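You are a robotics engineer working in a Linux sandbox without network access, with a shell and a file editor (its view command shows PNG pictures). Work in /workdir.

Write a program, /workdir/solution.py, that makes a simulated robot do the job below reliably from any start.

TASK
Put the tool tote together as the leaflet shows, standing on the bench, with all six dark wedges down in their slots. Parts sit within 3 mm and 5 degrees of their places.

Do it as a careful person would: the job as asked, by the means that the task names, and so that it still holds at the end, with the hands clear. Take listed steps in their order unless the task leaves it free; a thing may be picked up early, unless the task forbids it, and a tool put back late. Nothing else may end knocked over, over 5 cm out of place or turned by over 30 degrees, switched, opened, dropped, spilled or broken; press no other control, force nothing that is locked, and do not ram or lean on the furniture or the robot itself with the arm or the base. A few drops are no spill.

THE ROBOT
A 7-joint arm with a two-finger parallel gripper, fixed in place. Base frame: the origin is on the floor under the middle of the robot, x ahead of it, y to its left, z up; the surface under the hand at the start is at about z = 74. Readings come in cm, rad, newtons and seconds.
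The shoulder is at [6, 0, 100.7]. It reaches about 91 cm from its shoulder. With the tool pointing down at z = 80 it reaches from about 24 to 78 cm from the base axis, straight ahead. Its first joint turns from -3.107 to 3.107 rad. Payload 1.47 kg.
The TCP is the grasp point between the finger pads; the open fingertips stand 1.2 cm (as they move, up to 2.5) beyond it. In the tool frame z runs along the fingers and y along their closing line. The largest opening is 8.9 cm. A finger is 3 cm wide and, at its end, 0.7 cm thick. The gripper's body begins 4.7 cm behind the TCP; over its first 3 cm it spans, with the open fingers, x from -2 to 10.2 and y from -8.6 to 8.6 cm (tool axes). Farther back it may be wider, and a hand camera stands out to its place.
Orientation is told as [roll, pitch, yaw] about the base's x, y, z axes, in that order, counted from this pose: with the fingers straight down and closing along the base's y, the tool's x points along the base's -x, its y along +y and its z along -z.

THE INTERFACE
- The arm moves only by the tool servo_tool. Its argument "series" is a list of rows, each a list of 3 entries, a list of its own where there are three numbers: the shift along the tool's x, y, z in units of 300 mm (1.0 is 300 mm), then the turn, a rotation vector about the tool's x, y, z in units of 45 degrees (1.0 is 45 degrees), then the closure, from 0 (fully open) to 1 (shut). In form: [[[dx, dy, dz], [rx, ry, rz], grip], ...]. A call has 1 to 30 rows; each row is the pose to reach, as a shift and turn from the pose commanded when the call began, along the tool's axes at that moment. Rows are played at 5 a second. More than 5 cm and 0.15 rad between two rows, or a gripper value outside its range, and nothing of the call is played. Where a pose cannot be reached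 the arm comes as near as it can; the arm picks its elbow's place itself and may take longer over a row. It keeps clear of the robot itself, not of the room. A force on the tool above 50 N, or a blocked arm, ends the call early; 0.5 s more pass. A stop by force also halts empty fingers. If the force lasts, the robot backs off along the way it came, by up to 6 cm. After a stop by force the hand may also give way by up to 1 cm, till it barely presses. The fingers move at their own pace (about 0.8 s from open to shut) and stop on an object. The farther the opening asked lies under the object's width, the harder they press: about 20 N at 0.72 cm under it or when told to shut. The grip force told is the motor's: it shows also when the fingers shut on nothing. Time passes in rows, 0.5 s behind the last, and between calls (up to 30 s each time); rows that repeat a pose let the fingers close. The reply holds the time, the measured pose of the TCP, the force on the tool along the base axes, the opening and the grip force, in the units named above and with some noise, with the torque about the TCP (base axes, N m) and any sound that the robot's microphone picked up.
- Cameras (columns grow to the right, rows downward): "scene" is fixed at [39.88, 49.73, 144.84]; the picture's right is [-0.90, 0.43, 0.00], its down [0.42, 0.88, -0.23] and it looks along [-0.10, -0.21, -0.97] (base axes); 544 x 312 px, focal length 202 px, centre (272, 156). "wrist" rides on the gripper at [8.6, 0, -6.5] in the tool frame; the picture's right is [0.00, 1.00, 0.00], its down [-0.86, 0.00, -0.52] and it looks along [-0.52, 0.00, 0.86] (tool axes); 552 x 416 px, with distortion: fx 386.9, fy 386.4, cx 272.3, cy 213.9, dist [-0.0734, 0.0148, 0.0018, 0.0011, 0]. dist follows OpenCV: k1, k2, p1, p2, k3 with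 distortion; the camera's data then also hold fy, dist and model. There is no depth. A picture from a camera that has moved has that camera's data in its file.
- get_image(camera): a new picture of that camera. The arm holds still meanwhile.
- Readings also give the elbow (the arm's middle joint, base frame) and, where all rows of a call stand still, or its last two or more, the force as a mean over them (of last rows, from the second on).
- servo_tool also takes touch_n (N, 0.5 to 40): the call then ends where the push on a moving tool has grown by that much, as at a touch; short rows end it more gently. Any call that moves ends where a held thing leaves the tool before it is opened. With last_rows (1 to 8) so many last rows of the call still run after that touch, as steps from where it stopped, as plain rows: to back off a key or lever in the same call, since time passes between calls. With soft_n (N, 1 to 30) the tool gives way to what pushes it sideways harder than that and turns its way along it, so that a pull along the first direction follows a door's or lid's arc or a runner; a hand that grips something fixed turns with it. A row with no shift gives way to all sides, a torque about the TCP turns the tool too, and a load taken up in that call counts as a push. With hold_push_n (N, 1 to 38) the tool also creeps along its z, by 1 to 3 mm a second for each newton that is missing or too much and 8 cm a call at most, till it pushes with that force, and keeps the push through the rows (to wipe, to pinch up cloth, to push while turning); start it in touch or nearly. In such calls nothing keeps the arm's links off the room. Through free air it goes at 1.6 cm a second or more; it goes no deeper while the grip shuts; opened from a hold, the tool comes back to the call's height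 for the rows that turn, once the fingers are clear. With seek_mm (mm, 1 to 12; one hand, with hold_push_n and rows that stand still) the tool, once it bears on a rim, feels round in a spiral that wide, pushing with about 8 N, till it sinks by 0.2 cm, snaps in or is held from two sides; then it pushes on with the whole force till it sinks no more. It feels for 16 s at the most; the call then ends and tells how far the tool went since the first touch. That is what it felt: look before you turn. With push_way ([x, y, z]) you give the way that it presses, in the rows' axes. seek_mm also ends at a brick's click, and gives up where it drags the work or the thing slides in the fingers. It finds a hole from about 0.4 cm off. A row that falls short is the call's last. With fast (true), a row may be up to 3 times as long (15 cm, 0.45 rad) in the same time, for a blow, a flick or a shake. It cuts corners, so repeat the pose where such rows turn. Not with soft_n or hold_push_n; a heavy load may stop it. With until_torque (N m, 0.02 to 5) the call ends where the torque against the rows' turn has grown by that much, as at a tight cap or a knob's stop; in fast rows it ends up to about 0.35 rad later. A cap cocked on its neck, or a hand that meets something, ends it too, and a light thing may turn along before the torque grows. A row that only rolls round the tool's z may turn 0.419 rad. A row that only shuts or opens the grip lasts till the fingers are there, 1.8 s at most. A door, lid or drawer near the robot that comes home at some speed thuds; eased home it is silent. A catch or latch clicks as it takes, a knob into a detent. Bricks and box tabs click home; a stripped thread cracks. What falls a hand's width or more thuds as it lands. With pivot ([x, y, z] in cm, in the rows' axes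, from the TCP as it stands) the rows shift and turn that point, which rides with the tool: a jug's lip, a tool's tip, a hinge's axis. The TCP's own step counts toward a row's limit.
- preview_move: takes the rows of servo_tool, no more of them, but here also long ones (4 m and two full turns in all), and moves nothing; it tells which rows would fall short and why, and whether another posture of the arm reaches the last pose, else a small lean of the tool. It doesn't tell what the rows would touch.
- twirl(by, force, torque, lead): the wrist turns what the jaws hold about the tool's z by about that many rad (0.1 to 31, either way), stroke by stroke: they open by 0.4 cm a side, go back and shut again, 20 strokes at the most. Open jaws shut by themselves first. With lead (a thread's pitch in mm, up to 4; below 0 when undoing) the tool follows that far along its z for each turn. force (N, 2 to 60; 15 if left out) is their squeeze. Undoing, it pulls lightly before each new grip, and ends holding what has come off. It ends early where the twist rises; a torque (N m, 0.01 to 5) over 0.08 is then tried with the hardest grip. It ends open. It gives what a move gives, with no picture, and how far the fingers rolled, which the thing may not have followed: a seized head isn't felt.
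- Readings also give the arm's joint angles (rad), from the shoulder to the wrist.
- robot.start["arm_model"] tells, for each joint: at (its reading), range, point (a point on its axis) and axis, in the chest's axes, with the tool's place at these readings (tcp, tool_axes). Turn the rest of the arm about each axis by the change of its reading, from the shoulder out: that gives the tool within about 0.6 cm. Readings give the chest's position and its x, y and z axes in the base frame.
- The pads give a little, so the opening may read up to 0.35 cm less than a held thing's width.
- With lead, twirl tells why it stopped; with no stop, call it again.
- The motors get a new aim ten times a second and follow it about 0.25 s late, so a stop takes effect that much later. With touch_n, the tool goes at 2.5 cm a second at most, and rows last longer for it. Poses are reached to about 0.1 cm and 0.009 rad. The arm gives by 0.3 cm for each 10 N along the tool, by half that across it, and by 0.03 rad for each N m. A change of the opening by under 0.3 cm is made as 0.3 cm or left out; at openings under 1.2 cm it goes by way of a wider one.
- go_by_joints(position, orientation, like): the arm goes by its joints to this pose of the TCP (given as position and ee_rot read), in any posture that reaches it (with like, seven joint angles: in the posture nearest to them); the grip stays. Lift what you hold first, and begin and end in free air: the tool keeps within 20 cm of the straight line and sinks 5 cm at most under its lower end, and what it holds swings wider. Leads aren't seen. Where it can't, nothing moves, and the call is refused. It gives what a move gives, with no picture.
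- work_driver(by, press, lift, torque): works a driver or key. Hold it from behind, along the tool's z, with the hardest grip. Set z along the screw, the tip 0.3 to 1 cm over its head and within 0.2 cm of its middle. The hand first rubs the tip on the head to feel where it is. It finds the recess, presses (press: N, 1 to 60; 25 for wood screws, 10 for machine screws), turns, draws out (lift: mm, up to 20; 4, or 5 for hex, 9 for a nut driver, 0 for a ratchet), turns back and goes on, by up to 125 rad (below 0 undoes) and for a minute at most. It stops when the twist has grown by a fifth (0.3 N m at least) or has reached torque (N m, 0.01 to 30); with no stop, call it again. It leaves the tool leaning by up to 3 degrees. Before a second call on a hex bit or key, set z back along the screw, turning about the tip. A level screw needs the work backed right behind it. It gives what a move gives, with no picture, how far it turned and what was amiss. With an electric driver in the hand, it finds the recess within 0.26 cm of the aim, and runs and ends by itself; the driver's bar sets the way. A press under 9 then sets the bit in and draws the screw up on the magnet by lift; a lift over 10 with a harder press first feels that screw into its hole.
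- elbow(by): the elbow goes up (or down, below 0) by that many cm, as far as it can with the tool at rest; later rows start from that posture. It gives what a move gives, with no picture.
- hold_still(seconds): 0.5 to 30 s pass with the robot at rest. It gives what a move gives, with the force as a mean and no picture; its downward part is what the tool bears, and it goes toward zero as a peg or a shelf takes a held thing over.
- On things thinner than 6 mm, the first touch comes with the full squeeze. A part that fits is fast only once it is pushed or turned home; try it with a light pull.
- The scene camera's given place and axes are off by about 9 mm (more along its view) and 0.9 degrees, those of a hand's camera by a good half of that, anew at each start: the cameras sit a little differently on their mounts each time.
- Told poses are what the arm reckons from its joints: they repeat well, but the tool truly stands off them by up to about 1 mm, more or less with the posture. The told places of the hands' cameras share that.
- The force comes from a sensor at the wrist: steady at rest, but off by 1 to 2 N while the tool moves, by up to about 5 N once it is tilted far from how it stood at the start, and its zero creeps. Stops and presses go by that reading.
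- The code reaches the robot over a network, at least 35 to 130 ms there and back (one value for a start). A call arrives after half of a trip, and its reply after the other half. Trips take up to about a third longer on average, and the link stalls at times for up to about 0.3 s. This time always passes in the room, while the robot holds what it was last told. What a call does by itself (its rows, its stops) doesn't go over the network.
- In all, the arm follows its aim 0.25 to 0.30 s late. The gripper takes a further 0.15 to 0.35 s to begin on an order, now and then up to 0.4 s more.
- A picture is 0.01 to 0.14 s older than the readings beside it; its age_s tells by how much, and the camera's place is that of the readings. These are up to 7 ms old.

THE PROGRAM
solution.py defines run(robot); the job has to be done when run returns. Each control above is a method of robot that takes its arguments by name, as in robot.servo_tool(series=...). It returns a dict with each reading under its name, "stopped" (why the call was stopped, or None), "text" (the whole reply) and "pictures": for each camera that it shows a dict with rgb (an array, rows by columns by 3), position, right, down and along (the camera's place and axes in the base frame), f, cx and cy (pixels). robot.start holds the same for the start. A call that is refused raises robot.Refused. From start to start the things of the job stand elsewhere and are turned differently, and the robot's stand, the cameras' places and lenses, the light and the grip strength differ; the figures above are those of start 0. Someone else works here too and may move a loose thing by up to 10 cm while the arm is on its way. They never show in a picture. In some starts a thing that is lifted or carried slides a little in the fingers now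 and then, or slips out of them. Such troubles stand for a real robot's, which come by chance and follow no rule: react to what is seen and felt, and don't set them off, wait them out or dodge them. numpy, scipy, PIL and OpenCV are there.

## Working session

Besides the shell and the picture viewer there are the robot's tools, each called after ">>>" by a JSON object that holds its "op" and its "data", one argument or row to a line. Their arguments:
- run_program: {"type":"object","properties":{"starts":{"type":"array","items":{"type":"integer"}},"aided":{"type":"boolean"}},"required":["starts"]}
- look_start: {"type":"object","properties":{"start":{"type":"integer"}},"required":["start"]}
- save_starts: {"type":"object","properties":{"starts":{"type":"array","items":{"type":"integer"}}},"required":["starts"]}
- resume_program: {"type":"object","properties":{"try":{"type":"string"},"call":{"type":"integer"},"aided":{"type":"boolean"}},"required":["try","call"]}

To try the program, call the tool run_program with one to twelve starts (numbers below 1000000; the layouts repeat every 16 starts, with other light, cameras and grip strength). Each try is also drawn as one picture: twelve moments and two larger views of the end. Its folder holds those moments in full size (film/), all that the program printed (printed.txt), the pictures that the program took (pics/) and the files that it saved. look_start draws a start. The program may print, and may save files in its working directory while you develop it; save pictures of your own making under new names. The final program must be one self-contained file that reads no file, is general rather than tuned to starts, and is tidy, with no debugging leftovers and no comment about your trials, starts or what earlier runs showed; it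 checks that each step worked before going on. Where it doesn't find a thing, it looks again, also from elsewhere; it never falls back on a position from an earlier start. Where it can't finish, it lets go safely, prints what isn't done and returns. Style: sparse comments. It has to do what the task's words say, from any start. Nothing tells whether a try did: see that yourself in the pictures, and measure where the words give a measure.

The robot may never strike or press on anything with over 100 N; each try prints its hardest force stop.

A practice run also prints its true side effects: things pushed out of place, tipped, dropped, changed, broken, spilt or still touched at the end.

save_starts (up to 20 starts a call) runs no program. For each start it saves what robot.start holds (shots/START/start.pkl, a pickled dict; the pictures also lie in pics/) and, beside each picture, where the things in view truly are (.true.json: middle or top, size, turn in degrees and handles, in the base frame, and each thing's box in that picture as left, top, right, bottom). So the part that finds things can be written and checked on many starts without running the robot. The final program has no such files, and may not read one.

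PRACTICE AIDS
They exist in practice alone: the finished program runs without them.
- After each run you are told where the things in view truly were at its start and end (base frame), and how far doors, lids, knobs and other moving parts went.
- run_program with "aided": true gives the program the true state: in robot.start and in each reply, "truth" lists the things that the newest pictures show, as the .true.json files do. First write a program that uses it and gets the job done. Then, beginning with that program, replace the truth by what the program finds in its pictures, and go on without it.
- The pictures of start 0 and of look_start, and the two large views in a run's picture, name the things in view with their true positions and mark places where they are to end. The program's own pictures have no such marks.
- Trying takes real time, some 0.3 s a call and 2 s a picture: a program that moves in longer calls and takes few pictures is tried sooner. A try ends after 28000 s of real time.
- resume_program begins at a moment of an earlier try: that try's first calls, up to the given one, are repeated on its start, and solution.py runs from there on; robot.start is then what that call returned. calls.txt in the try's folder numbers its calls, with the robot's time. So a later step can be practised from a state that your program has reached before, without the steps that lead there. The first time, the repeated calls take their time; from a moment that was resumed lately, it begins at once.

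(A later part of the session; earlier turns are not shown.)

```bash
cd /workdir; cat src/60_job.py
```

```text
# ---------------------------------------------------------------- handling

# Offsets to try in turn where a part does not enter: the way it can slide in the fingers, and square to that.
NUDGES = 0.06 * np.array([(0, 0), (0, 0), (1, 0), (-1, 0), (0, 0.8), (0, -0.8), (2, 0), (-2, 0),
                          (0, 0), (3, 0), (-3, 0), (1, 0.8), (-1, -0.8), (1, -0.8), (-1, 0.8)])
LAG = np.repeat([0.1, 0.009], 3)


class Handler(Planner):
    """Takes things, sets them down and fits them."""

    def __init__(self, robot):
        super().__init__(robot)
        self.entered, self.fallen, self.taken_hold = None, False, None

    def take(self, plan):
        """Grips the thing as planned, after a last look at it."""
        arm, thing = self.arm, plan.thing
        thing.T = thought = thing.T @ plan.twin
        self.travel(thing.T @ plan.grip @ shift(0, 0, -HOVER), plan.width + SPARE)
        self.look()
        if any(other.lost for other in self.things) or norm(thing.skin - carry(thought, thing.shape.skin)).max() > 0.8:
            raise Trouble('things have moved')
        grip = thing.T @ plan.grip
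        if not self.go([grip @ shift(0, 0, -k) for k in (4.5, 3.5, 2.7, 2, 1.4, 0.9, 0.5, 0.2, 0)], touch_n=6):
            if norm(arm.T[:3, 3] - grip[:3, 3]) > 0.3:
                arm.move(grip @ shift(0, 0, -HOVER))
                thing.lost = True
                raise Trouble('the fingers met something')
            arm.move(shift(0.1 * Z) @ arm.T)
        arm.set_opening(0)
        self.width = plan.width
        if not -0.5 < arm.opening - plan.width < 0.25:
            self.let_go()
            thing.lost = True
            raise Trouble(f'no grip on the {thing.shape.name}')
        self.held, self.fallen = thing, abs(thing.T[2, 2]) < 0.9
        self.hold = self.first_hold = between_pads(inv(arm.measured) @ thing.T, inv(plan.G))
        self.look(just_taken=True)
        self.taken_hold = self.hold

    def let_go(self):
        arm, self.held = self.arm, None
        arm.set_opening(self.width + SPARE)
        arm.follow([arm.T @ shift(0, 0, -k) for k in (0.4, 1, 2, 3, 4.5, HOVER)])

    def creep(self, way, length, most):
        """Goes on by single millimetres till the push reaches `most`. Tells whether it went all the way."""
        rest = self.arm.force()
        for _ in range(max(1, round(length / 0.1))):
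            if not self.go([shift(0.1 * way) @ self.arm.T] * 4) or (rest - self.arm.felt) @ way > most:
                return False
        return True

    def set_down(self, T):
        self.travel(shift(2.5 * Z) @ T @ inv(self.hold))
        self.look()
        over = shift(1.6 * Z) @ T @ inv(self.hold)
        self.go(line(self.arm.T, over, 0.4, 0.05) + line(over, shift(-1.1 * Z) @ over, 0.25), touch_n=4)
        self.creep(-Z, 2.5, 0.6)
        thing = self.held
        self.let_go()
        thing.T = T
        self.look()
        thing.lost |= thing.shape is SIDE and self.fallen and abs(T[2, 2]) > 0.9  # which face has the grooves shows best now

    def slide(self, T):
        """Slides the held bottom over the bench."""
        self.go(line(self.arm.T, T @ inv(self.hold), 0.3), touch_n=8)
        self.let_go()
        self.look()

    def drag(self, thing):
        """Draws a thing that cannot be gripped into the open with the shut fingertips."""
        arm, poses = self.arm, self.plan_dragging(thing)
        if poses is None:
            raise Trouble(f'the {thing.shape.name} cannot be moved')
        self.travel(poses[0] @ shift(0, 0, -4), 0)
        self.go(line(arm.T, shift(0.4 * Z) @ poses[0], 0.4), touch_n=4)
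        self.creep(-Z, 1.0, 3)
        step = shift(poses[1][:3, 3] - poses[0][:3, 3])
        self.go(line(arm.T, step @ arm.T, 0.3), touch_n=8)
        self.go(line(arm.T, arm.T @ shift(0, 0, -4)))
        thing.T, thing.lost = step @ thing.T, True

    def aim(self, seat, left):
        """Where the held part is to stand before a gate."""
        way, closing = self.way_out(seat), self.arm.T[:3, 1]
        sliding = unit(np.cross(way, Z if seat.shape is END else closing))
        main, other = NUDGES[seat.misses % len(NUDGES)] * (2.5 if seat.shape is WEDGE else 1)
        if seat.rise:
            main, other = 2 * other, main
        offset = main * sliding + other * np.cross(way, sliding) * (seat.shape is not END)
        if seat.shape is SIDE:
            offset -= 0.02 * self.bottom.T[:3, :3] @ seat.aside  # the groove's inner wall guides it, the outer does not
        return shift(offset) @ self.place_of(seat, left) @ seat.stance

    def confirm(self, seat):
        """Makes sure that the last look showed nothing against going on with the held part."""
        thing = self.held
        slid = seat.rise and norm(carry(self.hold, thing.shape.hull) - carry(self.taken_hold, thing.shape.hull)).max() > 1.3
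        if slid and self.depth_left(seat, thing.T) < seat.start + seat.rise:
            self.withdraw(seat, seat.start + seat.rise)
        if self.bottom.lost or slid:
            raise Trouble(f'the {thing.shape.name} has slid in the fingers' if slid else 'the tote has moved')

    def align(self, seat, gate):
        """Brings the held part square before a gate. Returns how far it is from it.

        The servo comes to rest up to half a millimetre off, anew after each small detour;
        so it makes detours until the picture shows the part in line.
        """
        arm, thing, R = self.arm, self.held, self.bottom.T[:3, :3]
        way, aside = R @ seat.way, R @ seat.aside
        leads = [-14 * seat.way + 0.8 * Z] if seat.shape is HANDLE else seat.leads
        across = np.eye(3) - np.outer(way, way) - (np.outer(Z, Z) if seat.shape is END else 0)
        slack = np.where(seat.aside, 1, 2 if seat.rise else 1) * (3 if seat.shape is WEDGE else 1)
        errors = [np.zeros(6)]
        for k in range(7):
            lag = np.clip(np.mean(errors[1:] or errors, 0), -LAG, LAG)
            goal = self.aim(seat, gate + 0.28) @ inv(self.hold) @ shift(-lag[:3]) @ spin(-lag[3:])
            if gate == seat.gates[0]:
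                detour = shift(0.9 * way + 0.35 * (aside + np.cross(way, aside))) @ goal @ spin([0.025] * 3)
            else:
                hole = carry(self.place_of(seat), 10.7 * seat.way + 0.8 * Z)
                detour = shift(0.4 * way) @ spin_about(hole, 0.025 * (aside + np.cross(way, aside))) @ goal
            if seat.shape is END:
                goal = shift(0.2 * Z) @ goal
            back = shift(0.4 * way) @ arm.T
            self.go([back] + line(back, detour, 0.5) + [detour] + line(detour, goal, 0.4) + [goal])
            if seat.shape is END:
                self.creep(-Z, 0.7, 1.5)
            commanded, view = arm.T, self.look()
            self.bottom.lost |= not self.tote_seen
            self.confirm(seat)
            off = inv(commanded) @ view.tool
            errors.append(np.r_[off[:3, 3], rotvec(off)])
            left = self.depth_left(seat, thing.T) - seat.rise / 2
            wanted = self.aim(seat, left)
            miss = carry(thing.T, leads) - carry(wanted, leads)
            if seat.shape is END:  # it stands on the bench, whatever height the picture suggests
                rays = carry(wanted, leads) - view.T[:3, 3]
                miss -= rays * miss[:, 2:] / rays[:, 2:]
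            miss, skew = (np.abs(miss @ across @ R) / slack).max(), norm(rotvec(inv(wanted) @ thing.T)) / slack.min()
            if max(miss / 0.03, skew / 0.007) < 1 + 0.18 * k:
                break
        return left - gate

    def heel_and_toe(self, seat, gap):
        """Lowers a board's heel into its groove, moves it up to the groove's floor, and brings the toe in as well."""
        along = unit(np.subtract(*carry(self.held.T, seat.leads)) * [1, 1, 0])
        if not self.creep(-Z, gap + 0.6 * seat.rise, 1.2):
            return False
        self.creep(along, 0.3 if seat.shape is SIDE else 0.4, 1.0)
        if not self.creep(-Z, 0.9 * seat.rise, 1.5 if seat.shape is SIDE else 3):
            return False
        T = self.held.T
        level = shift(-0.1 * along) @ T @ spin_about(seat.leads[1], -rotvec(seat.stance)) @ inv(T)
        return self.go(line(self.arm.T, level @ self.arm.T, 0.3, 0.015))

    def withdraw(self, seat, left):
        """Draws the held part straight back till its leads have this much left."""
        way, thing = self.way_out(seat), self.held
        depths = (carry(thing.T, seat.leads) - carry(self.place_of(seat), seat.leads)) @ way
        least = self.depth_left(seat, thing.T) if seat.shape is HANDLE else depths.min()
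        self.go(line(self.arm.T, shift(max(0.2, left - least) * way) @ self.arm.T, 0.3), touch_n=12)

    def enter(self, seat, gate):
        thing = self.held
        for _ in range(4 if seat.rise else 7):
            gap = self.align(seat, gate)
            if seat.rise:
                free = self.heel_and_toe(seat, gap)
            else:
                depth, most = {END: (0.8, 6), WEDGE: (0.4, 5), HANDLE: (0.4, 2)}[seat.shape]
                free = self.creep(-self.way_out(seat), max(gap, 0) + depth, most)
            self.look()
            if (free and self.depth_left(seat, thing.T) < gate - 0.18
                    and (not seat.rise or self.astray(seat, thing.T) < 0.35)):
                seat.misses, self.entered = 0, thing
                return
            seat.misses += 1
            self.withdraw(seat, gate + 0.6)
        raise Trouble(f'the {seat.shape.name} does not enter')

    def pass_ledge(self, seat):
        """Brings a side past the tops of its grooves' outer walls, which begin lower than the inner ones."""
        arm, thing = self.arm, self.held
        for nudge in 0.03, 0.08, 0.05, 0.13:
            start = shift(-nudge * self.bottom.T[:3, :3] @ seat.aside) @ self.place_of(seat, 8.2) @ inv(thing.T) @ arm.T
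            self.go(line(arm.T, start, 0.25, 0.02) + [start] + line(start, shift(-1.2 * Z) @ start, 0.2), touch_n=5)
            self.look()
            if self.astray(seat, thing.T) < 0.25 and self.depth_left(seat, thing.T) < 7.3:
                return
            self.withdraw(seat, 8.2)

    def advance(self, seat, left):
        """Slides the held part along its way till this much is left; draws it out again where it sticks."""
        arm, thing, stride, snags = self.arm, self.held, 2.0, 0
        way, now = self.way_out(seat), self.depth_left(seat, thing.T)
        while now > left + 0.15:
            if snags > 3 or self.bottom.lost or self.astray(seat, thing.T) > 0.45:
                self.withdraw(seat, seat.start)
                self.entered = None
                raise Trouble(f'the {seat.shape.name} sticks')
            step, start = min(now - left, stride), self.place_of(seat, now) @ inv(self.hold) if snags else arm.T
            if not self.go(line(arm.T, start, 0.3) + line(start, shift(-step * way) @ start, 0.25), touch_n=7):
                self.go([shift(0.2 * way) @ arm.T] * 2)
            self.look()
            before, now = now, self.depth_left(seat, thing.T)
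            stride, snags = (5.0, snags) if before - now > 0.5 * step else (1.0, snags + 1)

    def feed(self, seat, left):
        """Carries the bar on through the first end till this much is left.

        An end that it rubs leans over and binds it: so it goes tip down, and is eased where it binds.
        """
        arm, bar, rest, snags, way = self.arm, self.held, self.arm.force(), 0, self.way_out(seat)
        while (now := self.depth_left(seat, bar.T)) > left + 0.3:
            if snags > 8 or self.bottom.lost:
                raise Trouble('the handle bar sticks')
            dip = spin_about(carry(self.place_of(seat), 10.7 * seat.way + 0.8 * Z), 0.03 * np.cross(way, Z))
            start, goal = (dip @ self.place_of(seat, depth) @ inv(self.hold) for depth in (now, max(left, now - 3)))
            self.go(line(arm.T, start, 0.4) + line(start, goal, 0.25), touch_n=2.5)
            if (arm.force() - rest) @ way > 1.5:
                back = shift(0.5 * way) @ arm.T
                self.go([shift(0.15 * side) @ back for side in (0 * Z, np.cross(way, Z), np.cross(Z, way), Z, -Z, 0 * Z)
                         for _ in range(2)])
            self.look()
            snags += self.depth_left(seat, bar.T) > now - 0.5

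    def insert(self, seat, until):
        thing = self.held
        if thing is not self.entered:
            for descend in False, True:
                self.travel(self.approach(seat) @ inv(self.hold), descend=descend)
                self.look()
                self.confirm(seat)
            home = self.place_of(seat, until) @ inv(self.hold)
            if not self.arm.solve(home)[1][0] or any(
                    hand_gap(part.shape, inv(home) @ part.T, self.width + 1, 0.2) < -0.05 for part in self.tote()):
                raise Trouble(f'the {seat.shape.name} has slid in the fingers')
            self.enter(seat, seat.gates[0])
        way = self.way_out(seat)
        if seat.shape is HANDLE:
            self.feed(seat, max(until, seat.gates[1] + 0.7))
            if until < seat.gates[1]:
                self.enter(seat, seat.gates[1])
                self.creep(-way, self.depth_left(seat, thing.T) - until, 1.5)
        elif seat.shape is WEDGE:
            self.go(line(self.arm.T, shift((until + 0.3 - self.depth_left(seat, thing.T)) * Z) @ self.arm.T, 0.25),
                    touch_n=7)
            self.creep(-Z, until + 0.6, 2)
        else:
            if seat.shape is SIDE and self.depth_left(seat, thing.T) > 7.3:
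                self.pass_ledge(seat)
            self.advance(seat, 0.3)
            self.creep(-way, 0.7, 5 if seat.shape is END else 2)
        self.leave(seat)

    def leave(self, seat):
        """Lets go of a part in its seat."""
        thing = self.held
        left = self.depth_left(seat, thing.T)
        self.let_go()
        self.check(seat, thing, [self.look()], left if seat.shape is HANDLE or (seat.shape is END and left > 0.5) else 0)

    def along_holes(self, seat, left, views, others):
        """The pose of a bar in both holes with about this depth left: only the few edges across it tell how much."""
        def support(depth):
            T, good = self.place_of(seat, depth), [np.zeros(10)]
            for view in views:
                index = view.visible(Thing(HANDLE, T), others)
                index = index[np.abs(HANDLE.along[index, 0]) < 0.5]
                good += [view.match(HANDLE, T, index, 2)[3]] if len(index) else []
            return np.concatenate(good).mean() - 0.06 * abs(depth - left)

        return self.place_of(seat, max(left + np.arange(-50, 51) * 0.04, key=support))

    def check(self, seat, thing, views, left=0.0):
        """Takes the thing to have this much depth left, unless the pictures show otherwise; seats it if it is home."""
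        others = [other for other in self.things if other is not thing]
        if seat.shape is HANDLE and abs(left) < seat.gates[1] - 0.2:
            thing.T = self.along_holes(seat, left, views, others)
            fit = Fit([thing], views, others, ANYHOW / 10, spans=NEAR)
        else:
            fit, *rivals = (Fit([Thing(thing.shape, T)], views, others, ANYHOW / 10, spans=NEAR) for T in (
                self.place_of(seat, left), thing.T,
                *(self.place_of(seat, depth) for depth in np.arange(0, min(seat.gates[-1], 4.5) + 0.3, 0.4))))
            rival = best_of(rivals + [Fit([thing], views, others, ANYHOW, spans=WIDE)])
            fit = rival if rival.merit > 1.35 * fit.merit + 3 else fit
            thing.T = fit.T
        thing.lost, seat.thing, thing.seat = fit.score < 0.27, None, None
        place, middle = self.place_of(seat), seat.shape.middle
        off = inv(place) @ thing.T
        if (not thing.lost and norm(rotvec(off)) < 0.08
                and norm(carry(off, middle) - middle) < (0.15 if seat.shape is HANDLE else 0.25)):
            thing.T, seat.thing, thing.seat = place @ levelled(off, 0), thing, seat

    def press(self, seat, wedge):
        """Pushes a wedge that stands proud down with the shut fingertips, and feels where it ends."""
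        arm, rows = self.arm, self.seat_grips(seat, seat.short)
        if not rows:
            raise Trouble('a wedge is out of reach')
        grip = self.place_of(seat) @ grasps_of(WEDGE).G[rows[0][0]]
        over = shift(4.6 * Z) @ grip
        self.travel(over, 0)
        touched = not self.go(line(over, shift(0.4 * Z) @ grip, 0.15), touch_n=8)
        proud = max(0, hand(0)[0].gap(WEDGE, inv(arm.measured) @ self.place_of(seat)))
        self.go(line(arm.T, over) + line(over, over @ shift(0, 0, -2)), 4.0)
        wedge.T = self.place_of(seat, proud)
        self.check(seat, wedge, [self.look()], proud)
        wedge.lost |= not touched and not seat.thing

    def pushing_pose(self, seat, left):
        """A tool pose with the shut fingertips against the bar's tail when it is home, free from this far back."""
        way, tips = self.way_out(seat), np.concatenate(finger_blocks(0, -0.05)[::2])
        for lean, quarters in itertools.product((0, 0.25, -0.25), (1, 3, 0, 2)):
            outward = unit((self.bottom.T[:3, 3] + 14 * way - self.arm.shoulder) * [1, 1, 0])
            T = spin(lean * np.cross(outward, Z)) @ spin((heading(way) + quarters * QUARTER) * Z) @ DOWN
            corners = carry(T, tips)
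            touching = carry(T, 2.4 * Z) * (1 - np.abs(Z)) - way * (way @ carry(T, 2.4 * Z) - (corners @ way).min())
            T = shift(carry(self.place_of(seat), 14 * seat.way + 0.35 * Z) - touching - corners[:, 2].min() * Z) @ T
            poses = np.array([shift(depth * way + rise * Z) @ T for depth, rise in ((0, 0), (left, 0), (left, 4))])
            if self.arm.solve(poses)[1].all() and self.room(poses[1], 0) > 0.2:
                return T
        raise Trouble('the handle bar is out of reach')

    def push(self, seat, bar):
        """Pushes the bar home by its tail with the shut fingers: held fast, it would bind in its two holes.

        The fingers may touch it some way before their outline does; each stroke narrows down by how much.
        """
        arm, left, early = self.arm, self.depth_left(seat, bar.T), 0.9
        home = inv(self.place_of(seat)) @ self.pushing_pose(seat, left + 1.5)
        self.travel(shift(4 * Z) @ self.place_of(seat, left + 1.5) @ home, 0)
        self.travel(self.place_of(seat, left + 1.5) @ home)
        reached = np.inf
        for _ in range(10):
            expected = max(0, min(left, reached - early))
            bar.T = self.place_of(seat, expected)
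            self.check(seat, bar, [self.look()], expected)
            left = self.depth_left(seat, bar.T)
            if left < 0.08 or bar.lost or self.bottom.lost:
                break
            seat.thing = bar.seat = None
            early = min(early, reached - left)
            self.go(line(arm.T, self.place_of(seat, early) @ home, 0.2), touch_n=2.5)
            reached = self.depth_left(seat, arm.measured @ inv(home))
            self.go(line(arm.T, shift(0.6 * self.way_out(seat)) @ arm.T, 0.3))
        self.go(line(arm.T, shift(4 * Z) @ arm.T))


# ---------------------------------------------------------------- the job

class Job(Handler):
    def __init__(self, robot):
        super().__init__(robot)
        self.put_aside, self.target = [], None

    def move_aside(self, thing, waiting=()):
        """Sets the thing down in a free place: upright, or else on a face from which it can be stood upright."""
        plan = self.plan_moving(thing, waiting)
        for other in set(waiting) & set(self.loose()) - {self.entered}:
            plan = plan or self.plan_moving(other, self.loose())
        if not plan or plan.blockers & set(waiting):
            return self.drag(thing)
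        self.carry_out(plan, self.set_down, waiting)

    def choose(self, seats):
        """The best of these seats to fill next, and a plan for it."""
        options = []
        for seat in seats:
            for seat.way in (X, -X) if seat.shape is HANDLE else (seat.way,):
                plan = self.plan_fitting(seat, self.loose(seat.shape), seat.start)
                options += [(plan, seat, seat.way)] if plan else []
        if not options:
            return seats[0], None
        plan, seat, seat.way = min(options, key=lambda option: option[0].cost)
        return seat, plan

    def prepare(self):
        """Makes one move that is better made before the ends stand. Tells whether there was any."""
        if not list(self.good_sites(self.bottom.T[None], 0.5)):
            plan = self.plan_sliding()
            if plan:
                self.site = plan.goal
                self.carry_out(plan, self.slide)
                return True
        self.site = None
        for thing in self.loose():
            near = BOTTOM.gap(thing.shape, inv(self.bottom.T) @ thing.T, 12) < 12
            grips = np.argsort(self.grip_costs(thing.shape, thing.T))[:16]
            if (near and thing.shape is not END and thing not in self.put_aside
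                    and not self.stays_at_hand(thing.shape, thing.T, grips)):
                self.put_aside.append(thing)
                self.move_aside(thing)
                return True
        return False

    def carry_out(self, plan, then, waiting=()):
        """Takes the thing and goes on with it; but first clears away one thing that is in the way."""
        if plan.blockers:
            return self.move_aside(min(plan.blockers, key=lambda other: other.shape.radius), [plan.thing, *waiting])
        self.take(plan)
        then(plan.goal)

    def find_lost(self):
        """Finds a lost thing, and sees what else has been disturbed there. Tells whether any was lost."""
        thing = next((thing for thing in [self.bottom, *self.things] if thing.lost), None)
        if thing:
            views = self.find_again(thing, [self.place_of(seat, left) for seat in self.open_seats(thing.shape)
                                            for left in np.arange(0, min(seat.gates[-1], 4), 0.8)])
            self.review(views)
            self.check_seats(views)
        return thing is not None

    def do_next(self):
        for _ in range(5):
            if not self.find_lost():
                break
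        self.skyline = self.relief(self.things, 7)
        seats = self.open_seats()
        shape = seats[0].shape
        if not self.loose(shape):
            self.find_missing()
        if len(self.tote()) == 1 and self.prepare():
            return
        begun = [(seat, thing) for seat in seats for thing in self.loose(shape) if self.engaged(seat, thing.T)]
        seat, self.entered = begun[0] if begun else (None, None)
        if begun:
            if shape is HANDLE and self.depth_left(seat, self.entered.T) < 0:
                seat.way = -seat.way
            left = self.depth_left(seat, self.entered.T)
            if shape is WEDGE:
                return self.press(seat, self.entered)
            if shape is HANDLE and left < seat.gates[1] - 0.2:
                return self.push(seat, self.entered)
            plan = self.plan_fitting(seat, [self.entered], left)
        else:
            seat, plan = self.choose(seats)
        if plan:
            self.target = seat
            self.carry_out(plan, functools.partial(self.insert, seat))
        elif self.loose(shape) and self.seat_grips(seat, seat.start) and not begun:
            self.move_aside(min(self.loose(shape), key=lambda thing: -thing.T[2, 2]))
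        else:
            raise Trouble(f'no {shape.name} can be brought to its place')

    def free_hand(self):
        """Leaves what is held in its seat if it has entered, else in a free place or right below."""
        thing, seat = self.held, self.target
        if thing is self.bottom:
            self.let_go()
        elif thing and seat and seat.shape is thing.shape and (thing is self.entered or self.engaged(seat, thing.T)):
            self.leave(seat)
        elif thing:
            self.look()
            if self.bottom.lost:
                self.find_tote_from_above()
            spot = self.spot_for_held()
            if spot is not None:
                with contextlib.suppress(Trouble):
                    self.set_down(spot)
            if self.held:
                height = thing.corners[:, 2].min() - self.level
                self.go(line(self.arm.T, shift(-height * Z) @ self.arm.T, 0.3), touch_n=3)
                self.let_go()
                thing.lost = True

    def check_seats(self, views):
        """Reopens the seats whose parts are seen not to be in place."""
        for thing in self.tote():
            if thing.seat and Fit([thing], views, self.things, IN_PLAY, spans=(2, 2)).count > 25:
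                self.check(thing.seat, thing, views)

    def inspect(self):
        frame = self.facing(self.bottom.T)
        views = [view for v, azimuth in ((-9, 0.9), (-9, -1.9), (9, -0.9), (9, 1.9))
                 for view in self.view(carry(frame, (0, v, 19)), 24, heading(frame[:, 0]) + azimuth)]
        self.move_tote(Fit(self.tote(), views, self.things, AS_A_WHOLE, spans=NEAR).move)
        self.check_seats(views)

    def assemble(self):
        most = idle = troubles = 0
        while self.open_seats() and idle < 24:
            try:
                self.free_hand()
                if troubles and troubles % 4 == 0:
                    troubles += 1
                    self.inspect()
                self.unrest = 0.3 * min(max(0, troubles - 1), 5)
                self.do_next()
                if not self.open_seats():
                    self.inspect()
            except Trouble as trouble:
                troubles += 1
                print(f'Trying again: {trouble}.')
            idle += 1
            if len(self.tote()) > most:
                most, idle, troubles = len(self.tote()), 0, 0

    def stand_clear(self):
        self.free_hand()
        self.rise(self.level + 32)


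def run(robot):
    job = Job(robot)
    for steps in (job.survey, job.assemble), (job.stand_clear,):
        try:
            for step in steps:
                step()
        except (Trouble, robot.Refused) as trouble:
            print(f'Stopped: {trouble}.')
    missing = [seat.shape.name for step in job.steps for seat in step if not seat.thing]
    print('Not in place: ' + ', '.join(missing) if missing else 'The tote is assembled.')
```

```bash
cd /workdir; cat src/30_arm.py src/40_bench.py
```

```text
# ---------------------------------------------------------------- arm

DOWN = pose(np.diag([-1.0, 1.0, -1.0]))
FULL = 8.88
LOWEST, HIGHEST = np.array([[-1.5, -1.3, -1, 0.5, -1.7, 0.2, -2.65], [2.0, 1.5, 1, 3.08, 1.7, 2.7, 2.65]])


class Trouble(Exception):
    """A step went otherwise than planned."""


class Arm:
    def __init__(self, robot):
        self.robot, self.reply, self.camera = robot, robot.start, Camera()
        model = robot.start['arm_model']
        chest = pose(np.transpose(robot.start['chest axes']), robot.start['chest position'])
        self.zero, self.pivots = np.array(model['at']), carry(chest, model['point'])
        self.axes = unit(np.array(model['axis']) @ chest[:3, :3].T)
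        self.twists = [pose(np.cross(np.eye(3), axis), np.cross(pivot, axis)) * np.c_[[1, 1, 1, 0]]
                       for pivot, axis in zip(self.pivots, self.axes)]
        self.home = chest @ pose(np.transpose(model['tool_axes']), model['tcp'])
        self.shoulder = self.pivots[1]
        self.T, self.asked = self.measured, FULL

    @property
    def measured(self):
        return pose(Rotation.from_euler('xyz', self.reply['ee_rot']).as_matrix(), self.reply['position']) @ DOWN

    @property
    def opening(self):
        return self.reply['opening']

    @property
    def joints(self):
        return np.array(self.reply['joint angles'])

    def forward(self, q):
        """Tool poses, and the joints' pivots and axes, for rows of joint angles."""
        T, pivots, axes = np.tile(np.eye(4), (len(q), 1, 1)), [], []
        for pivot, axis, K, angle in zip(self.pivots, self.axes, self.twists, (q - self.zero).T[..., None, None]):
            pivots.append(T[:, :3, :3] @ pivot + T[:, :3, 3])
            axes.append(T[:, :3, :3] @ axis)
            T = T @ (np.eye(4) + np.sin(angle) * K + (1 - np.cos(angle)) * (K @ K))
        return T @ self.home, np.stack(pivots, 1), np.stack(axes, 1)

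    def solve(self, goals):
        """Joint angles with the elbow up for a stack of tool poses, and which of these are within reach."""
        goals = np.reshape(goals, (-1, 4, 4))
        azimuth = heading((goals[:, :3, 3] - 25 * goals[:, :3, 2] - self.shoulder).T)
        q = np.tile([0, 0.3, 0, 1.5, 0, 1.3, 0], (len(goals), 1))
        q[:, 0], q[:, 6] = azimuth, wrap(azimuth - heading(goals[:, :3, 0].T))
        used = [0, 1, 3, 4, 5, 6]
        for _ in range(12):
            T, pivots, axes = self.forward(q)
            error = np.c_[goals[:, :3, 3] - T[:, :3, 3], 15 * np.cross(T[:, :3, :3], goals[:, :3, :3], axis=1).sum(2)]
            reached = norm(error) < 0.03
            if reached.all():
                break
            J = np.dstack([np.cross(axes, T[:, None, :3, 3] - pivots), 30 * axes])[:, used]
            change = np.linalg.solve(J @ J.transpose(0, 2, 1) + 0.5 * np.eye(6), J @ error[..., None])[..., 0]
            q[:, used] += change / np.maximum(1, np.abs(change).max(1) / 0.6)[:, None]
            q = np.clip(q, LOWEST, HIGHEST)
        return q, reached & (norm((pivots[:, 5] - self.shoulder)[:, :2]) > 15)

    def links(self, q):
        """Points in the forearm and the wrist for rows of joint angles."""
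        pivots = self.forward(q)[1]
        return np.stack([pivots[:, 3], (pivots[:, 3] + pivots[:, 5]) / 2, pivots[:, 5], pivots[:, 6]], 1)

    def swing(self, A, B):
        """How far the hand has to turn between two poses, as its camera cannot pass on the robot's side."""
        bearings = heading((np.array([A, B])[:, :3, 3] - self.shoulder).T)
        return abs(np.subtract(*(bearings - wrap(bearings - heading(np.c_[A[:, 0], B[:, 0]])))))

    def between(self, qa, qb):
        ends = self.forward(np.array([qa, qb]))[0]
        sweep = np.abs(qb - qa)
        n = int(max(norm(ends[0, :3, 3] - ends[1, :3, 3]) / 1.8, (sweep[0] + sweep[4:].sum()) / 0.1)) + 2
        return list(self.forward(np.linspace(qa, qb, n))[0])

    def follow(self, poses, opening=None, **options):
        """Plays the poses as rows. Tells whether the last was reached with no stop."""
        if opening is not None:
            self.asked = opening
        for first in range(0, len(poses), 25):
            part = poses[first:first + 25]
            rows = [[(D[:3, 3] / 30).tolist(), (rotvec(D) / (np.pi / 4)).tolist(), 1 - self.asked / FULL]
                    for D in inv(self.T) @ np.array(part)]
            self.reply = self.robot.servo_tool(series=rows, **options)
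            self.T = part[-1]
            if self.reply['stopped'] or 'out of reach' in self.reply['text']:
                self.T = self.measured
                return False
        return True

    def move(self, goal, step=1.0, **options):
        return self.follow(line(self.T, goal, step, min(0.1, step / 12)), **options)

    def set_opening(self, opening):
        self.follow([self.T] * 3, opening)

    @property
    def felt(self):
        return np.array(self.reply.get('mean force', self.reply['ft_force']))

    def force(self):
        self.follow([self.T] * 3)
        return self.felt

    def by_joints(self, goal):
        self.reply = self.robot.go_by_joints(
            position=goal[:3, 3].tolist(), like=self.solve(goal)[0][0].tolist(),
            orientation=Rotation.from_matrix((goal @ DOWN)[:3, :3]).as_euler('xyz').tolist())
        self.T = self.measured

    def picture(self):
        return View(self.robot.get_image(camera='wrist')['pictures']['wrist'], self.camera, self.opening)


@functools.lru_cache(None)
def hand_solids(opening):
    knuckle, half = tip_reach(opening) - 5.9, max(5, opening / 2 + 4.15)
    return Solid(finger_blocks(opening)), Solid([
        box(-2, 2, -half, half, -9, knuckle), box(-3.8, 3.8, -5.2, 5.2, -15, -7.7), box(-5, 5, -5, 5, -31, -15),
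        box(6.8, 10.4, -2, 2, -8.8, -4.5), box(2, 8, -1, 1, -15, -7)])


def hand(opening):
    return hand_solids(round(float(opening), 1))


@functools.lru_cache(None)
def hand_skin(opening):
    fingers, body = hand(opening)
    return np.r_[skin_of(fingers.blocks, 1.3), skin_of(body.blocks, 2.4)]


def hand_gap(shape, T, opening, most):
    """How far the hand is from a shape at T in the tool's frame; its body keeps some more room."""
    fingers, body = hand(opening)
    return min(fingers.gap(shape, T, most), body.gap(shape, T, most + 0.4) - 0.4)


# For each shape: the axis that the jaws close along, the width there, spots for the pads to cover,
# and whether a corner of the pads may have to do, as on things that lie flat.
PADS = {
    BOTTOM: [(Y, 2.6, [(x, y, 3.3) for x in (12.5, -12.5) for y in (2.6, -2.6)], False)],
    END: [(X, 1.4, [(0, 0, 14.6), (0, 5, 7), (0, -5, 7)], False), (Z, 1.2, [(1.35, 0, 0.6), (-1.35, 0, 0.6)], True)],
    SIDE: [(Y, 1.2, [(x, 0, z) for x in (0, -1.3, 1.3, -6, 6, -8.8, 8.8) for z in (1.5, 3.9)], False),
           (Z, 5.4, [(x, 0, 2.7) for x in (0, -6, 6)], True)],
    DIVIDER: [(Y, 1.2, [(x, 0, z) for x in (0, -3.8, 3.8) for z in (1.4, 2.6)], False),
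              (Z, 4, [(x, 0, 2) for x in (0, -3.8, 3.8)], True)],
    HANDLE: [(Y, 2.4, [(x, 0, 0.8) for x in np.linspace(-12, 12, 17)], False),
             (Y, 2.4, [(0, 0, 0.8)], True), (Z, 1.6, [(x, 0, 0.8) for x in (0, -6, 6)], False)],
    WEDGE: [(Y, 2.4, [(0, 0, 3.2)], True), (X, 1.2, [(0, 0, 3.2)], True)],
}
PAD = at_height(floor_grid((-1.35, -1.1), (1.4, 2.3), 0.18), 0)[..., [0, 2, 1]].reshape(-1, 3)
FULL_BITES = [(0, bite) for bite in (1.4, 0.9, 0.55, 0.3, 0.1)]
CORNER_BITES = list(itertools.product((0, -0.6, 0.6, -0.9, 0.9, -1.2, 1.2), (1.2, 0.8, 0.4, 0.25, 0.1, -0.05, -0.2)))


class Grasps:
    """The ways to hold a shape: tool poses in its frame, with their widths and the pads' area on it.

    Those of a family differ only in how much of the pads they use.
    """

    def __init__(self, shape):
        turns, found, families = np.linspace(0, 2 * np.pi, 48 if shape is WEDGE else 24, endpoint=False), [], {}
        for (axis, width, spots, corner), sign, turn in itertools.product(PADS[shape], (1, -1), turns):
            ahead = carry(spin(turn * axis), np.roll(axis, 1))
            R = np.c_[np.cross(sign * axis, ahead), sign * axis, ahead]
            for spot, (aside, bite) in itertools.product(spots, CORNER_BITES if corner else FULL_BITES):
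                G = pose(R, spot) @ shift(aside, 0, bite - 2.35)
                area = 0.18 ** 2 * min(shape.inside(carry(G, PAD + y * (width / 2 - 0.1) * Y)).sum() for y in (1, -1))
                if (area > (0.5 if corner else 1.2) and hand(width)[1].gap(shape, inv(G), 0.4) >= 0.4
                        and hand(width + 0.4)[0].gap(shape, inv(G), 0.1) >= 0.1):
                    found.append((G, width, area, families.setdefault((width, sign, turn, spot), len(families))))
        self.G, self.width, self.area, self.family = map(np.array, zip(*found))


grasps_of = functools.lru_cache(None)(Grasps)

# ---------------------------------------------------------------- the bench

class Chart:
    """A figure for each spot of the ground round the robot."""
    CELL, LOW = 0.5, -130
    SPOTS = floor_grid((LOW, LOW), (-LOW, -LOW), CELL)

    def __init__(self, values):
        self.values = values

    @classmethod
    def cells(cls, points):
        return np.clip(((points[..., :2] - cls.LOW) / cls.CELL + 0.5).astype(int), 0, len(cls.SPOTS) - 1)

    @classmethod
    def covered(cls, outlines):
        image = np.zeros(cls.SPOTS.shape[:2], np.uint8)
        for points in outlines:
            cv2.fillConvexPoly(image, cv2.convexHull(cls.cells(points).astype(np.int32)), 1)
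        return image

    @classmethod
    def distances(cls, covered):
        return cls(cv2.distanceTransform(1 - covered, cv2.DIST_L2, 5) * cls.CELL)

    def __call__(self, points):
        cells = self.cells(points)
        return self.values[cells[..., 1], cells[..., 0]]


def cheapest_way(rates, places, first, last):
    """The cheapest chain of neighbouring cells in a grid, given each cell's place and its cost per cm."""
    cells, edges = np.arange(rates.size).reshape(rates.shape), []
    rates, places = rates.ravel(), places.reshape(rates.size, -1)
    for step in list(itertools.product((-1, 0, 1), repeat=3))[:13]:
        a, b = (cells[tuple(slice(max(0, k), n + min(0, k)) for k, n in zip(sign * np.array(step), cells.shape))].ravel()
                for sign in (1, -1))
        off = places[a] - places[b]
        costs = (norm(off[:, :-1]) + np.abs(off[:, -1]) + 0.01) * (rates[a] + rates[b])
        edges.append(np.c_[costs, a, b][costs < np.inf])
    costs, a, b = np.concatenate(edges).T
    graph = coo_matrix((costs, (a.astype(int), b.astype(int))), (rates.size,) * 2)
    towards, chain = csgraph.dijkstra(graph, False, cells[last], True)[1], [cells[first]]
    while towards[chain[-1]] >= 0:
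        chain.append(towards[chain[-1]])
    return [np.unravel_index(cell, cells.shape) for cell in chain] if chain[-1] == cells[last] else None


class Bench:
    """Knows what stands where, and how to get about and look without touching it."""

    def __init__(self, robot):
        self.arm = Arm(robot)
        self.things, self.level, self.floor = [], 74.0, 0.0
        self.bottom = self.outline = self.square = self.ahead = self.visited = self.fence = None
        self.held = self.hold = self.first_hold = self.width = None
        self.dice, self.unrest = np.random.default_rng(0), 0.0  # unrest grows while things go wrong

    def of(self, shape):
        return [thing for thing in self.things if thing.shape is shape]

    def set_outline(self, points, ahead):
        """The bench reaches at least as far as these points; the key stand lies along its edge."""
        self.square = spin(heading(self.of(STAND)[0].T[:, 0]) * Z) if self.of(STAND) else np.eye(4)
        local = carry(inv(self.square), points)
        rectangle = carry(self.square, box(*np.c_[local.min(0), local.max(0)].ravel()))
        self.outline, self.ahead, self.visited = rectangle if self.of(STAND) else points, ahead[:2], self.arm.shoulder[None, :2]
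        self.widen_fence(points)

    def widen_fence(self, points):
        """The hand keeps off the rack on the right and the wall behind, by staying near where things have stood."""
        left, rays = self.ahead[::-1] * [-1, 1], unit(points - self.arm.shoulder)[:, :2]
        k = np.arctan2(rays @ left, rays @ self.ahead).argmin()
        self.visited = np.r_[self.visited, points[:, :2], points[:, :2] + 20 * left, [points[k, :2] + 18 * rays[k]]]
        self.fence = ConvexHull(self.visited).equations

    def beyond_fence(self, points):
        return (points[..., :2] @ self.fence[:, :2].T + self.fence[:, 2]).max(-1)

    def room(self, T, opening, most=2.0, floor=0.0):
        """The least gap round the hand at T and what it holds."""
        points = carry(T, np.concatenate([solid.hull for solid in hand(opening)]))
        least = min(points[:, 2].min() - self.level - floor, 11.5 - self.beyond_fence(points).max(), most)
        if self.held:
            least = min(least, carry(T @ self.hold, self.held.shape.hull)[:, 2].min() - self.level + 0.6)
        for thing in self.things:
            if thing is not self.held:
                there = inv(T) @ thing.T
                least = min(least, hand_gap(thing.shape, there, opening, most))
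                if self.held:
                    least = min(least, self.held.shape.gap(thing.shape, inv(self.hold) @ there, most))
        return least

    def relief(self, things, margin):
        """How high a point has to be to clear these things by a margin; beyond the fence no height will do."""
        heights = np.zeros(Chart.SPOTS.shape[:2], np.float32)
        for skin in (thing.skin for thing in things):
            np.maximum.at(heights, tuple(Chart.cells(skin).T[::-1]), skin[:, 2] + margin)
        size = 2 * round(margin / Chart.CELL) + 1
        heights = cv2.dilate(heights, cv2.getStructuringElement(cv2.MORPH_ELLIPSE, (size, size)))
        return Chart(np.where(Chart.distances(Chart.covered([self.visited])).values < 10, heights, 999))

    def low_way(self, goal, opening, headway):
        """Poses that carry what is held low over the bare bench, and round other things or this high over them; or None.

        The way is sought over the tool's turn, and its distance and bearing from the robot.
        """
        arm, others = self.arm, [thing for thing in self.things if thing is not self.held]
        centre, ends = arm.shoulder * [1, 1, 0], np.array([arm.T, goal])
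        stages = arm.forward(np.linspace(*arm.solve(ends)[0], 120))[0]
        stages[[0, -1]] = ends
        stages = np.array([pose((spin(-heading(T[:3, 3] - centre) * Z) @ T)[:3, :3]) for T in stages])
        turned = np.cumsum([0] + [norm(rotvec(inv(A) @ B)) + 1e-6 for A, B in zip(stages, stages[1:])])
        picked = np.searchsorted(turned, np.linspace(0, turned[-1], int(turned[-1] / 0.17) + 2))
        end_radii, end_bearings = norm((ends[:, :3, 3] - centre)[:, :2]), heading((ends[:, :3, 3] - centre).T)
        radii, levels = np.union1d(np.arange(22, 80, 2), end_radii), self.level + np.arange(3, 46, 3.0)
        bearings = np.union1d(np.arange(end_bearings.min() - 0.4, end_bearings.max() + 0.4, 0.04), end_bearings)
        turns = np.array([spin(bearing * Z) for bearing in bearings])
        spots = centre + radii[:, None, None] * turns[:, :3, 0]
        reliefs = {margin: self.relief(others, margin) for margin in (1.0, 2.5)}
        nearness = 1 - Chart.distances(Chart.covered(thing.corners for thing in others)).values / 6
        beyond = Chart.distances(Chart.covered([self.outline])).values / 4
        harm = Chart(4 * nearness.clip(0) + 10 * beyond.clip(None, 1))
        rates, places = [], []
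        for stage, angle in zip(stages[picked], turned[picked]):
            thing = underside(carry(stage @ self.hold, self.held.shape.skin), 1.5)
            points = np.r_[thing, underside(carry(stage, hand_skin(round(opening, 1))), 1.5)]
            points, sag = spots[:, :, None] + points @ turns[:, :3, :3].transpose(0, 2, 1), -thing[:, 2].min()
            at_end = np.any([(norm((spots - T[:3, 3])[..., :2]) < 5) & (abs(angle - own) < 0.1)
                             for T, own in zip(ends, turned[[0, -1]])], 0)
            carried = np.arange(points.shape[2]) < len(thing)
            z = np.where(at_end, *((relief(points) - points[..., 2] + carried * max(0, headway - margin)).max(2)
                                   for margin, relief in reliefs.items()))
            z = z.clip(self.level + 2 - points[0, 0, :, 2].min())
            reached = arm.solve([shift(centre + r * X + level * Z) @ stage for r in radii for level in levels])[1]
            options = np.where(reached.reshape(len(radii), 1, -1) & (levels > z[..., None] - 1.5), levels, np.inf).min(2)
            z = np.where(options < z + 1.5, z, options)
            drop = z - sag - self.level
            rates.append(1 + 0.3 * drop + (0.01 + harm(points[:, :, :len(thing)]).max(2)) * (1 + drop / 10))
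            places.append(np.dstack([np.full(z.shape, 11 * angle), spots[..., :2], z.clip(None, 999)]))
        places = np.array(places)
        chain = cheapest_way(np.array(rates), places, *(
            (s, np.searchsorted(radii, r), np.searchsorted(bearings, b)) for s, r, b in zip((0, -1), end_radii, end_bearings)))
        if chain is None:
            return None
        stops, way = [shift(places[cell][1:]) @ turns[cell[2]] @ stages[picked[cell[0]]] for cell in chain], [arm.T]
        for A, B in zip([arm.T] + stops, stops + [goal]):
            top = max(A[2, 3], B[2, 3])
            for T in shift((top - A[2, 3]) * Z) @ A, shift((top - B[2, 3]) * Z) @ B, B:
                way += line(way[-1], T, 0.25, 0.02) if np.abs(T - way[-1]).max() > 0.01 else []
        way = way[::5] + [goal]
        way[1:-1] = [blend(B, blend(A, C, 0.5), 0.5) for A, B, C in zip(way, way[1:], way[2:])]
        return way[1:]

    def raised(self, T, z, opening, tight):
        """A pose about over T at this height with a clear way between the two, and its joint angles."""
        inward, rise = unit((self.arm.shoulder - T[:3, 3]) * [1, 1, 0]), max(0, z - T[2, 3])
        back = -T[:3, 2] * [1, 1, 0] * min(rise, 8) / max(0.5, -T[2, 2])
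        for lean in 0, back, 5 * np.cross(Z, inward), 5 * np.cross(inward, Z):
            options = np.array([shift(k * inward + lean + rise * Z) @ T for k in (0, 1, 2, 4, 7, 11, 16, -5, -10)])
            q, reached = self.arm.solve(options)
            top = options[reached.argmax()]
            if reached.any() and all(self.room(P, opening, 0.7) > tight for P in line(T, top, 1.5)):
                return top, q[reached.argmax()]

    def route(self, goal, opening):
        """The lowest clear way, in two parts: up and across by the joints, then down."""
        here = self.arm.T
        tight = min(self.room(here, opening), max(self.room(goal, opening), -0.1), 0.7) - 0.15
        off = goal[:3, 3] - here[:3, 3]
        if (norm(off) < 5 or norm(off[:2]) < 2) and norm(rotvec(inv(here) @ goal)) < 0.3:
            if all(self.room(T, opening, 0.7) > tight for T in line(here, goal)):
                return [], line(here, goal)
        for headway in (2.5 if self.held.shape is WEDGE else 4.0, 1.0) if self.held else ():
            way = self.low_way(goal, opening, headway)
            if way and self.arm.solve(way)[1].all() and all(self.room(T, opening, 0.7) > tight for T in way):
                down = 1 + sum(1 for _ in itertools.takewhile(lambda T: norm((T - goal)[:2, 3]) < 0.3, way[-2::-1]))
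                return way[:-down], way[-down:]
        for start in self.ways_out(opening, tight):
            for z in min(here[2, 3], goal[2, 3]) + np.array([0, 1.5, 3, 5, 7, 10, 13, 16, 20, 24, 29, 35]):
                tops = self.raised(start, z, opening, tight), self.raised(goal, z, opening, tight)
                if None in tops:
                    continue
                (A, qa), (B, qb) = tops
                across = self.arm.between(qa, qb)[1:-1] + [B]
                if all(self.room(T, opening, 1.3, self.floor) > 1.2 for T in across[::-1]):
                    out = [] if start is here else line(here, start, 0.5)
                    return out + line(start, A, 1.5) + [A] + across + [B], line(B, goal, 1.5)
        raise Trouble('no clear way')

    def ways_out(self, opening, tight):
        """Where the hand may begin to rise: where it is, or after a small step out from under something."""
        here = self.arm.T
        yield here
        steps = [size * np.r_[np.cos(turn), np.sin(turn), 0.1] for size in (1.5, 4, 8) for turn in np.arange(8) * np.pi / 4]
        starts = (shift(step) @ here for step in [-4 * here[:3, 2], *steps])
        yield from itertools.islice((
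            start for start in starts if self.arm.solve(start)[1][0]
            and all(self.room(T, opening, 0.7) > tight for T in line(here, start, 0.5))
            and self.raised(start, self.level + 24, opening, tight)), 2)

    def go(self, poses, opening=None, **options):
        """Follows the poses, minding that what is held stays in the fingers."""
        done = self.arm.follow(poses, opening, **options)
        if self.held:
            self.held.T = self.arm.T @ self.hold
            if not done:
                self.arm.force()
            if self.arm.opening < self.width - 0.55:
                thing, self.held = self.held, None
                thing.T = self.arm.measured @ self.hold
                thing.T, thing.lost = shift((self.level - thing.corners[:, 2].min()) * Z) @ thing.T, True
                self.arm.move(shift(3 * Z) @ self.arm.T, touch_n=8)
                raise Trouble(f'the {thing.shape.name} slipped out')
        return done

    def travel(self, goal, opening=None, descend=True):
        arm = self.arm
        if not self.held and abs(arm.joints[2]) > 0.35 and self.room(arm.T, arm.opening, 4) > 3.5:
            arm.by_joints(arm.T)
        across, down = self.route(goal, max(arm.opening, opening or 0))
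        if self.floor:
            across, down = across + down, []
        if not self.go(across, opening) or not self.go(down if descend else [], opening, touch_n=12):
            self.go(line(arm.T, shift(2 * Z) @ arm.T))
            raise Trouble('stopped on the way')
        if norm((arm.measured - arm.T)[:3, 3]) > 0.2:
            arm.T = arm.measured

    def rise(self, z):
        """Goes about straight up to this height, if the way is clear."""
        T, opening = self.arm.T, self.arm.opening
        raised = self.raised(T, z, opening, min(self.room(T, opening), 0.7) - 0.15)
        if raised:
            self.go(line(T, raised[0], 1.5), touch_n=12)

    def viewpoint(self, target, distance, azimuth, slant=0.55):
        """A free tool pose from which the camera looks at the target, about as asked."""
        asked = np.array(list(itertools.product(np.arange(-7, 9) * np.pi / 8, (0.1, 0.32, 0.55, 0.8), (1, 1.2, 1.5))))
        asked = asked[np.argsort(np.abs(asked[:, 0]) + 2 * np.abs(asked[:, 1] - slant) + 2 * asked[:, 2])]
        poses = np.array([shift(target) @ spin((azimuth + turn) * Z) @ DOWN @ spin((tilt - 0.544) * -Y)
                          @ pose(CAMERA[:3, :3]) @ shift(0, 0, -distance * far) @ inv(CAMERA)
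                          for turn, tilt, far in asked])
        for T in poses[self.arm.solve(poses)[1]]:
            eye = (T @ CAMERA)[:3, 3]
            spots = target + np.outer(np.linspace(0.2, 1, 40), eye - target)
            if self.room(T, FULL, 2, self.floor) > 1.5 and all(
                    t.lost or t is self.held or t.shape.distance(carry(inv(t.T), spots)).min() > 0.3
                    for t in self.things):
                return T

    def view(self, target, distance, azimuth, slant=0.55):
        T = self.viewpoint(np.asarray(target, float), distance, azimuth, slant)
        if T is None:
            return []
        self.travel(T, FULL)
        return [self.arm.picture()]
```

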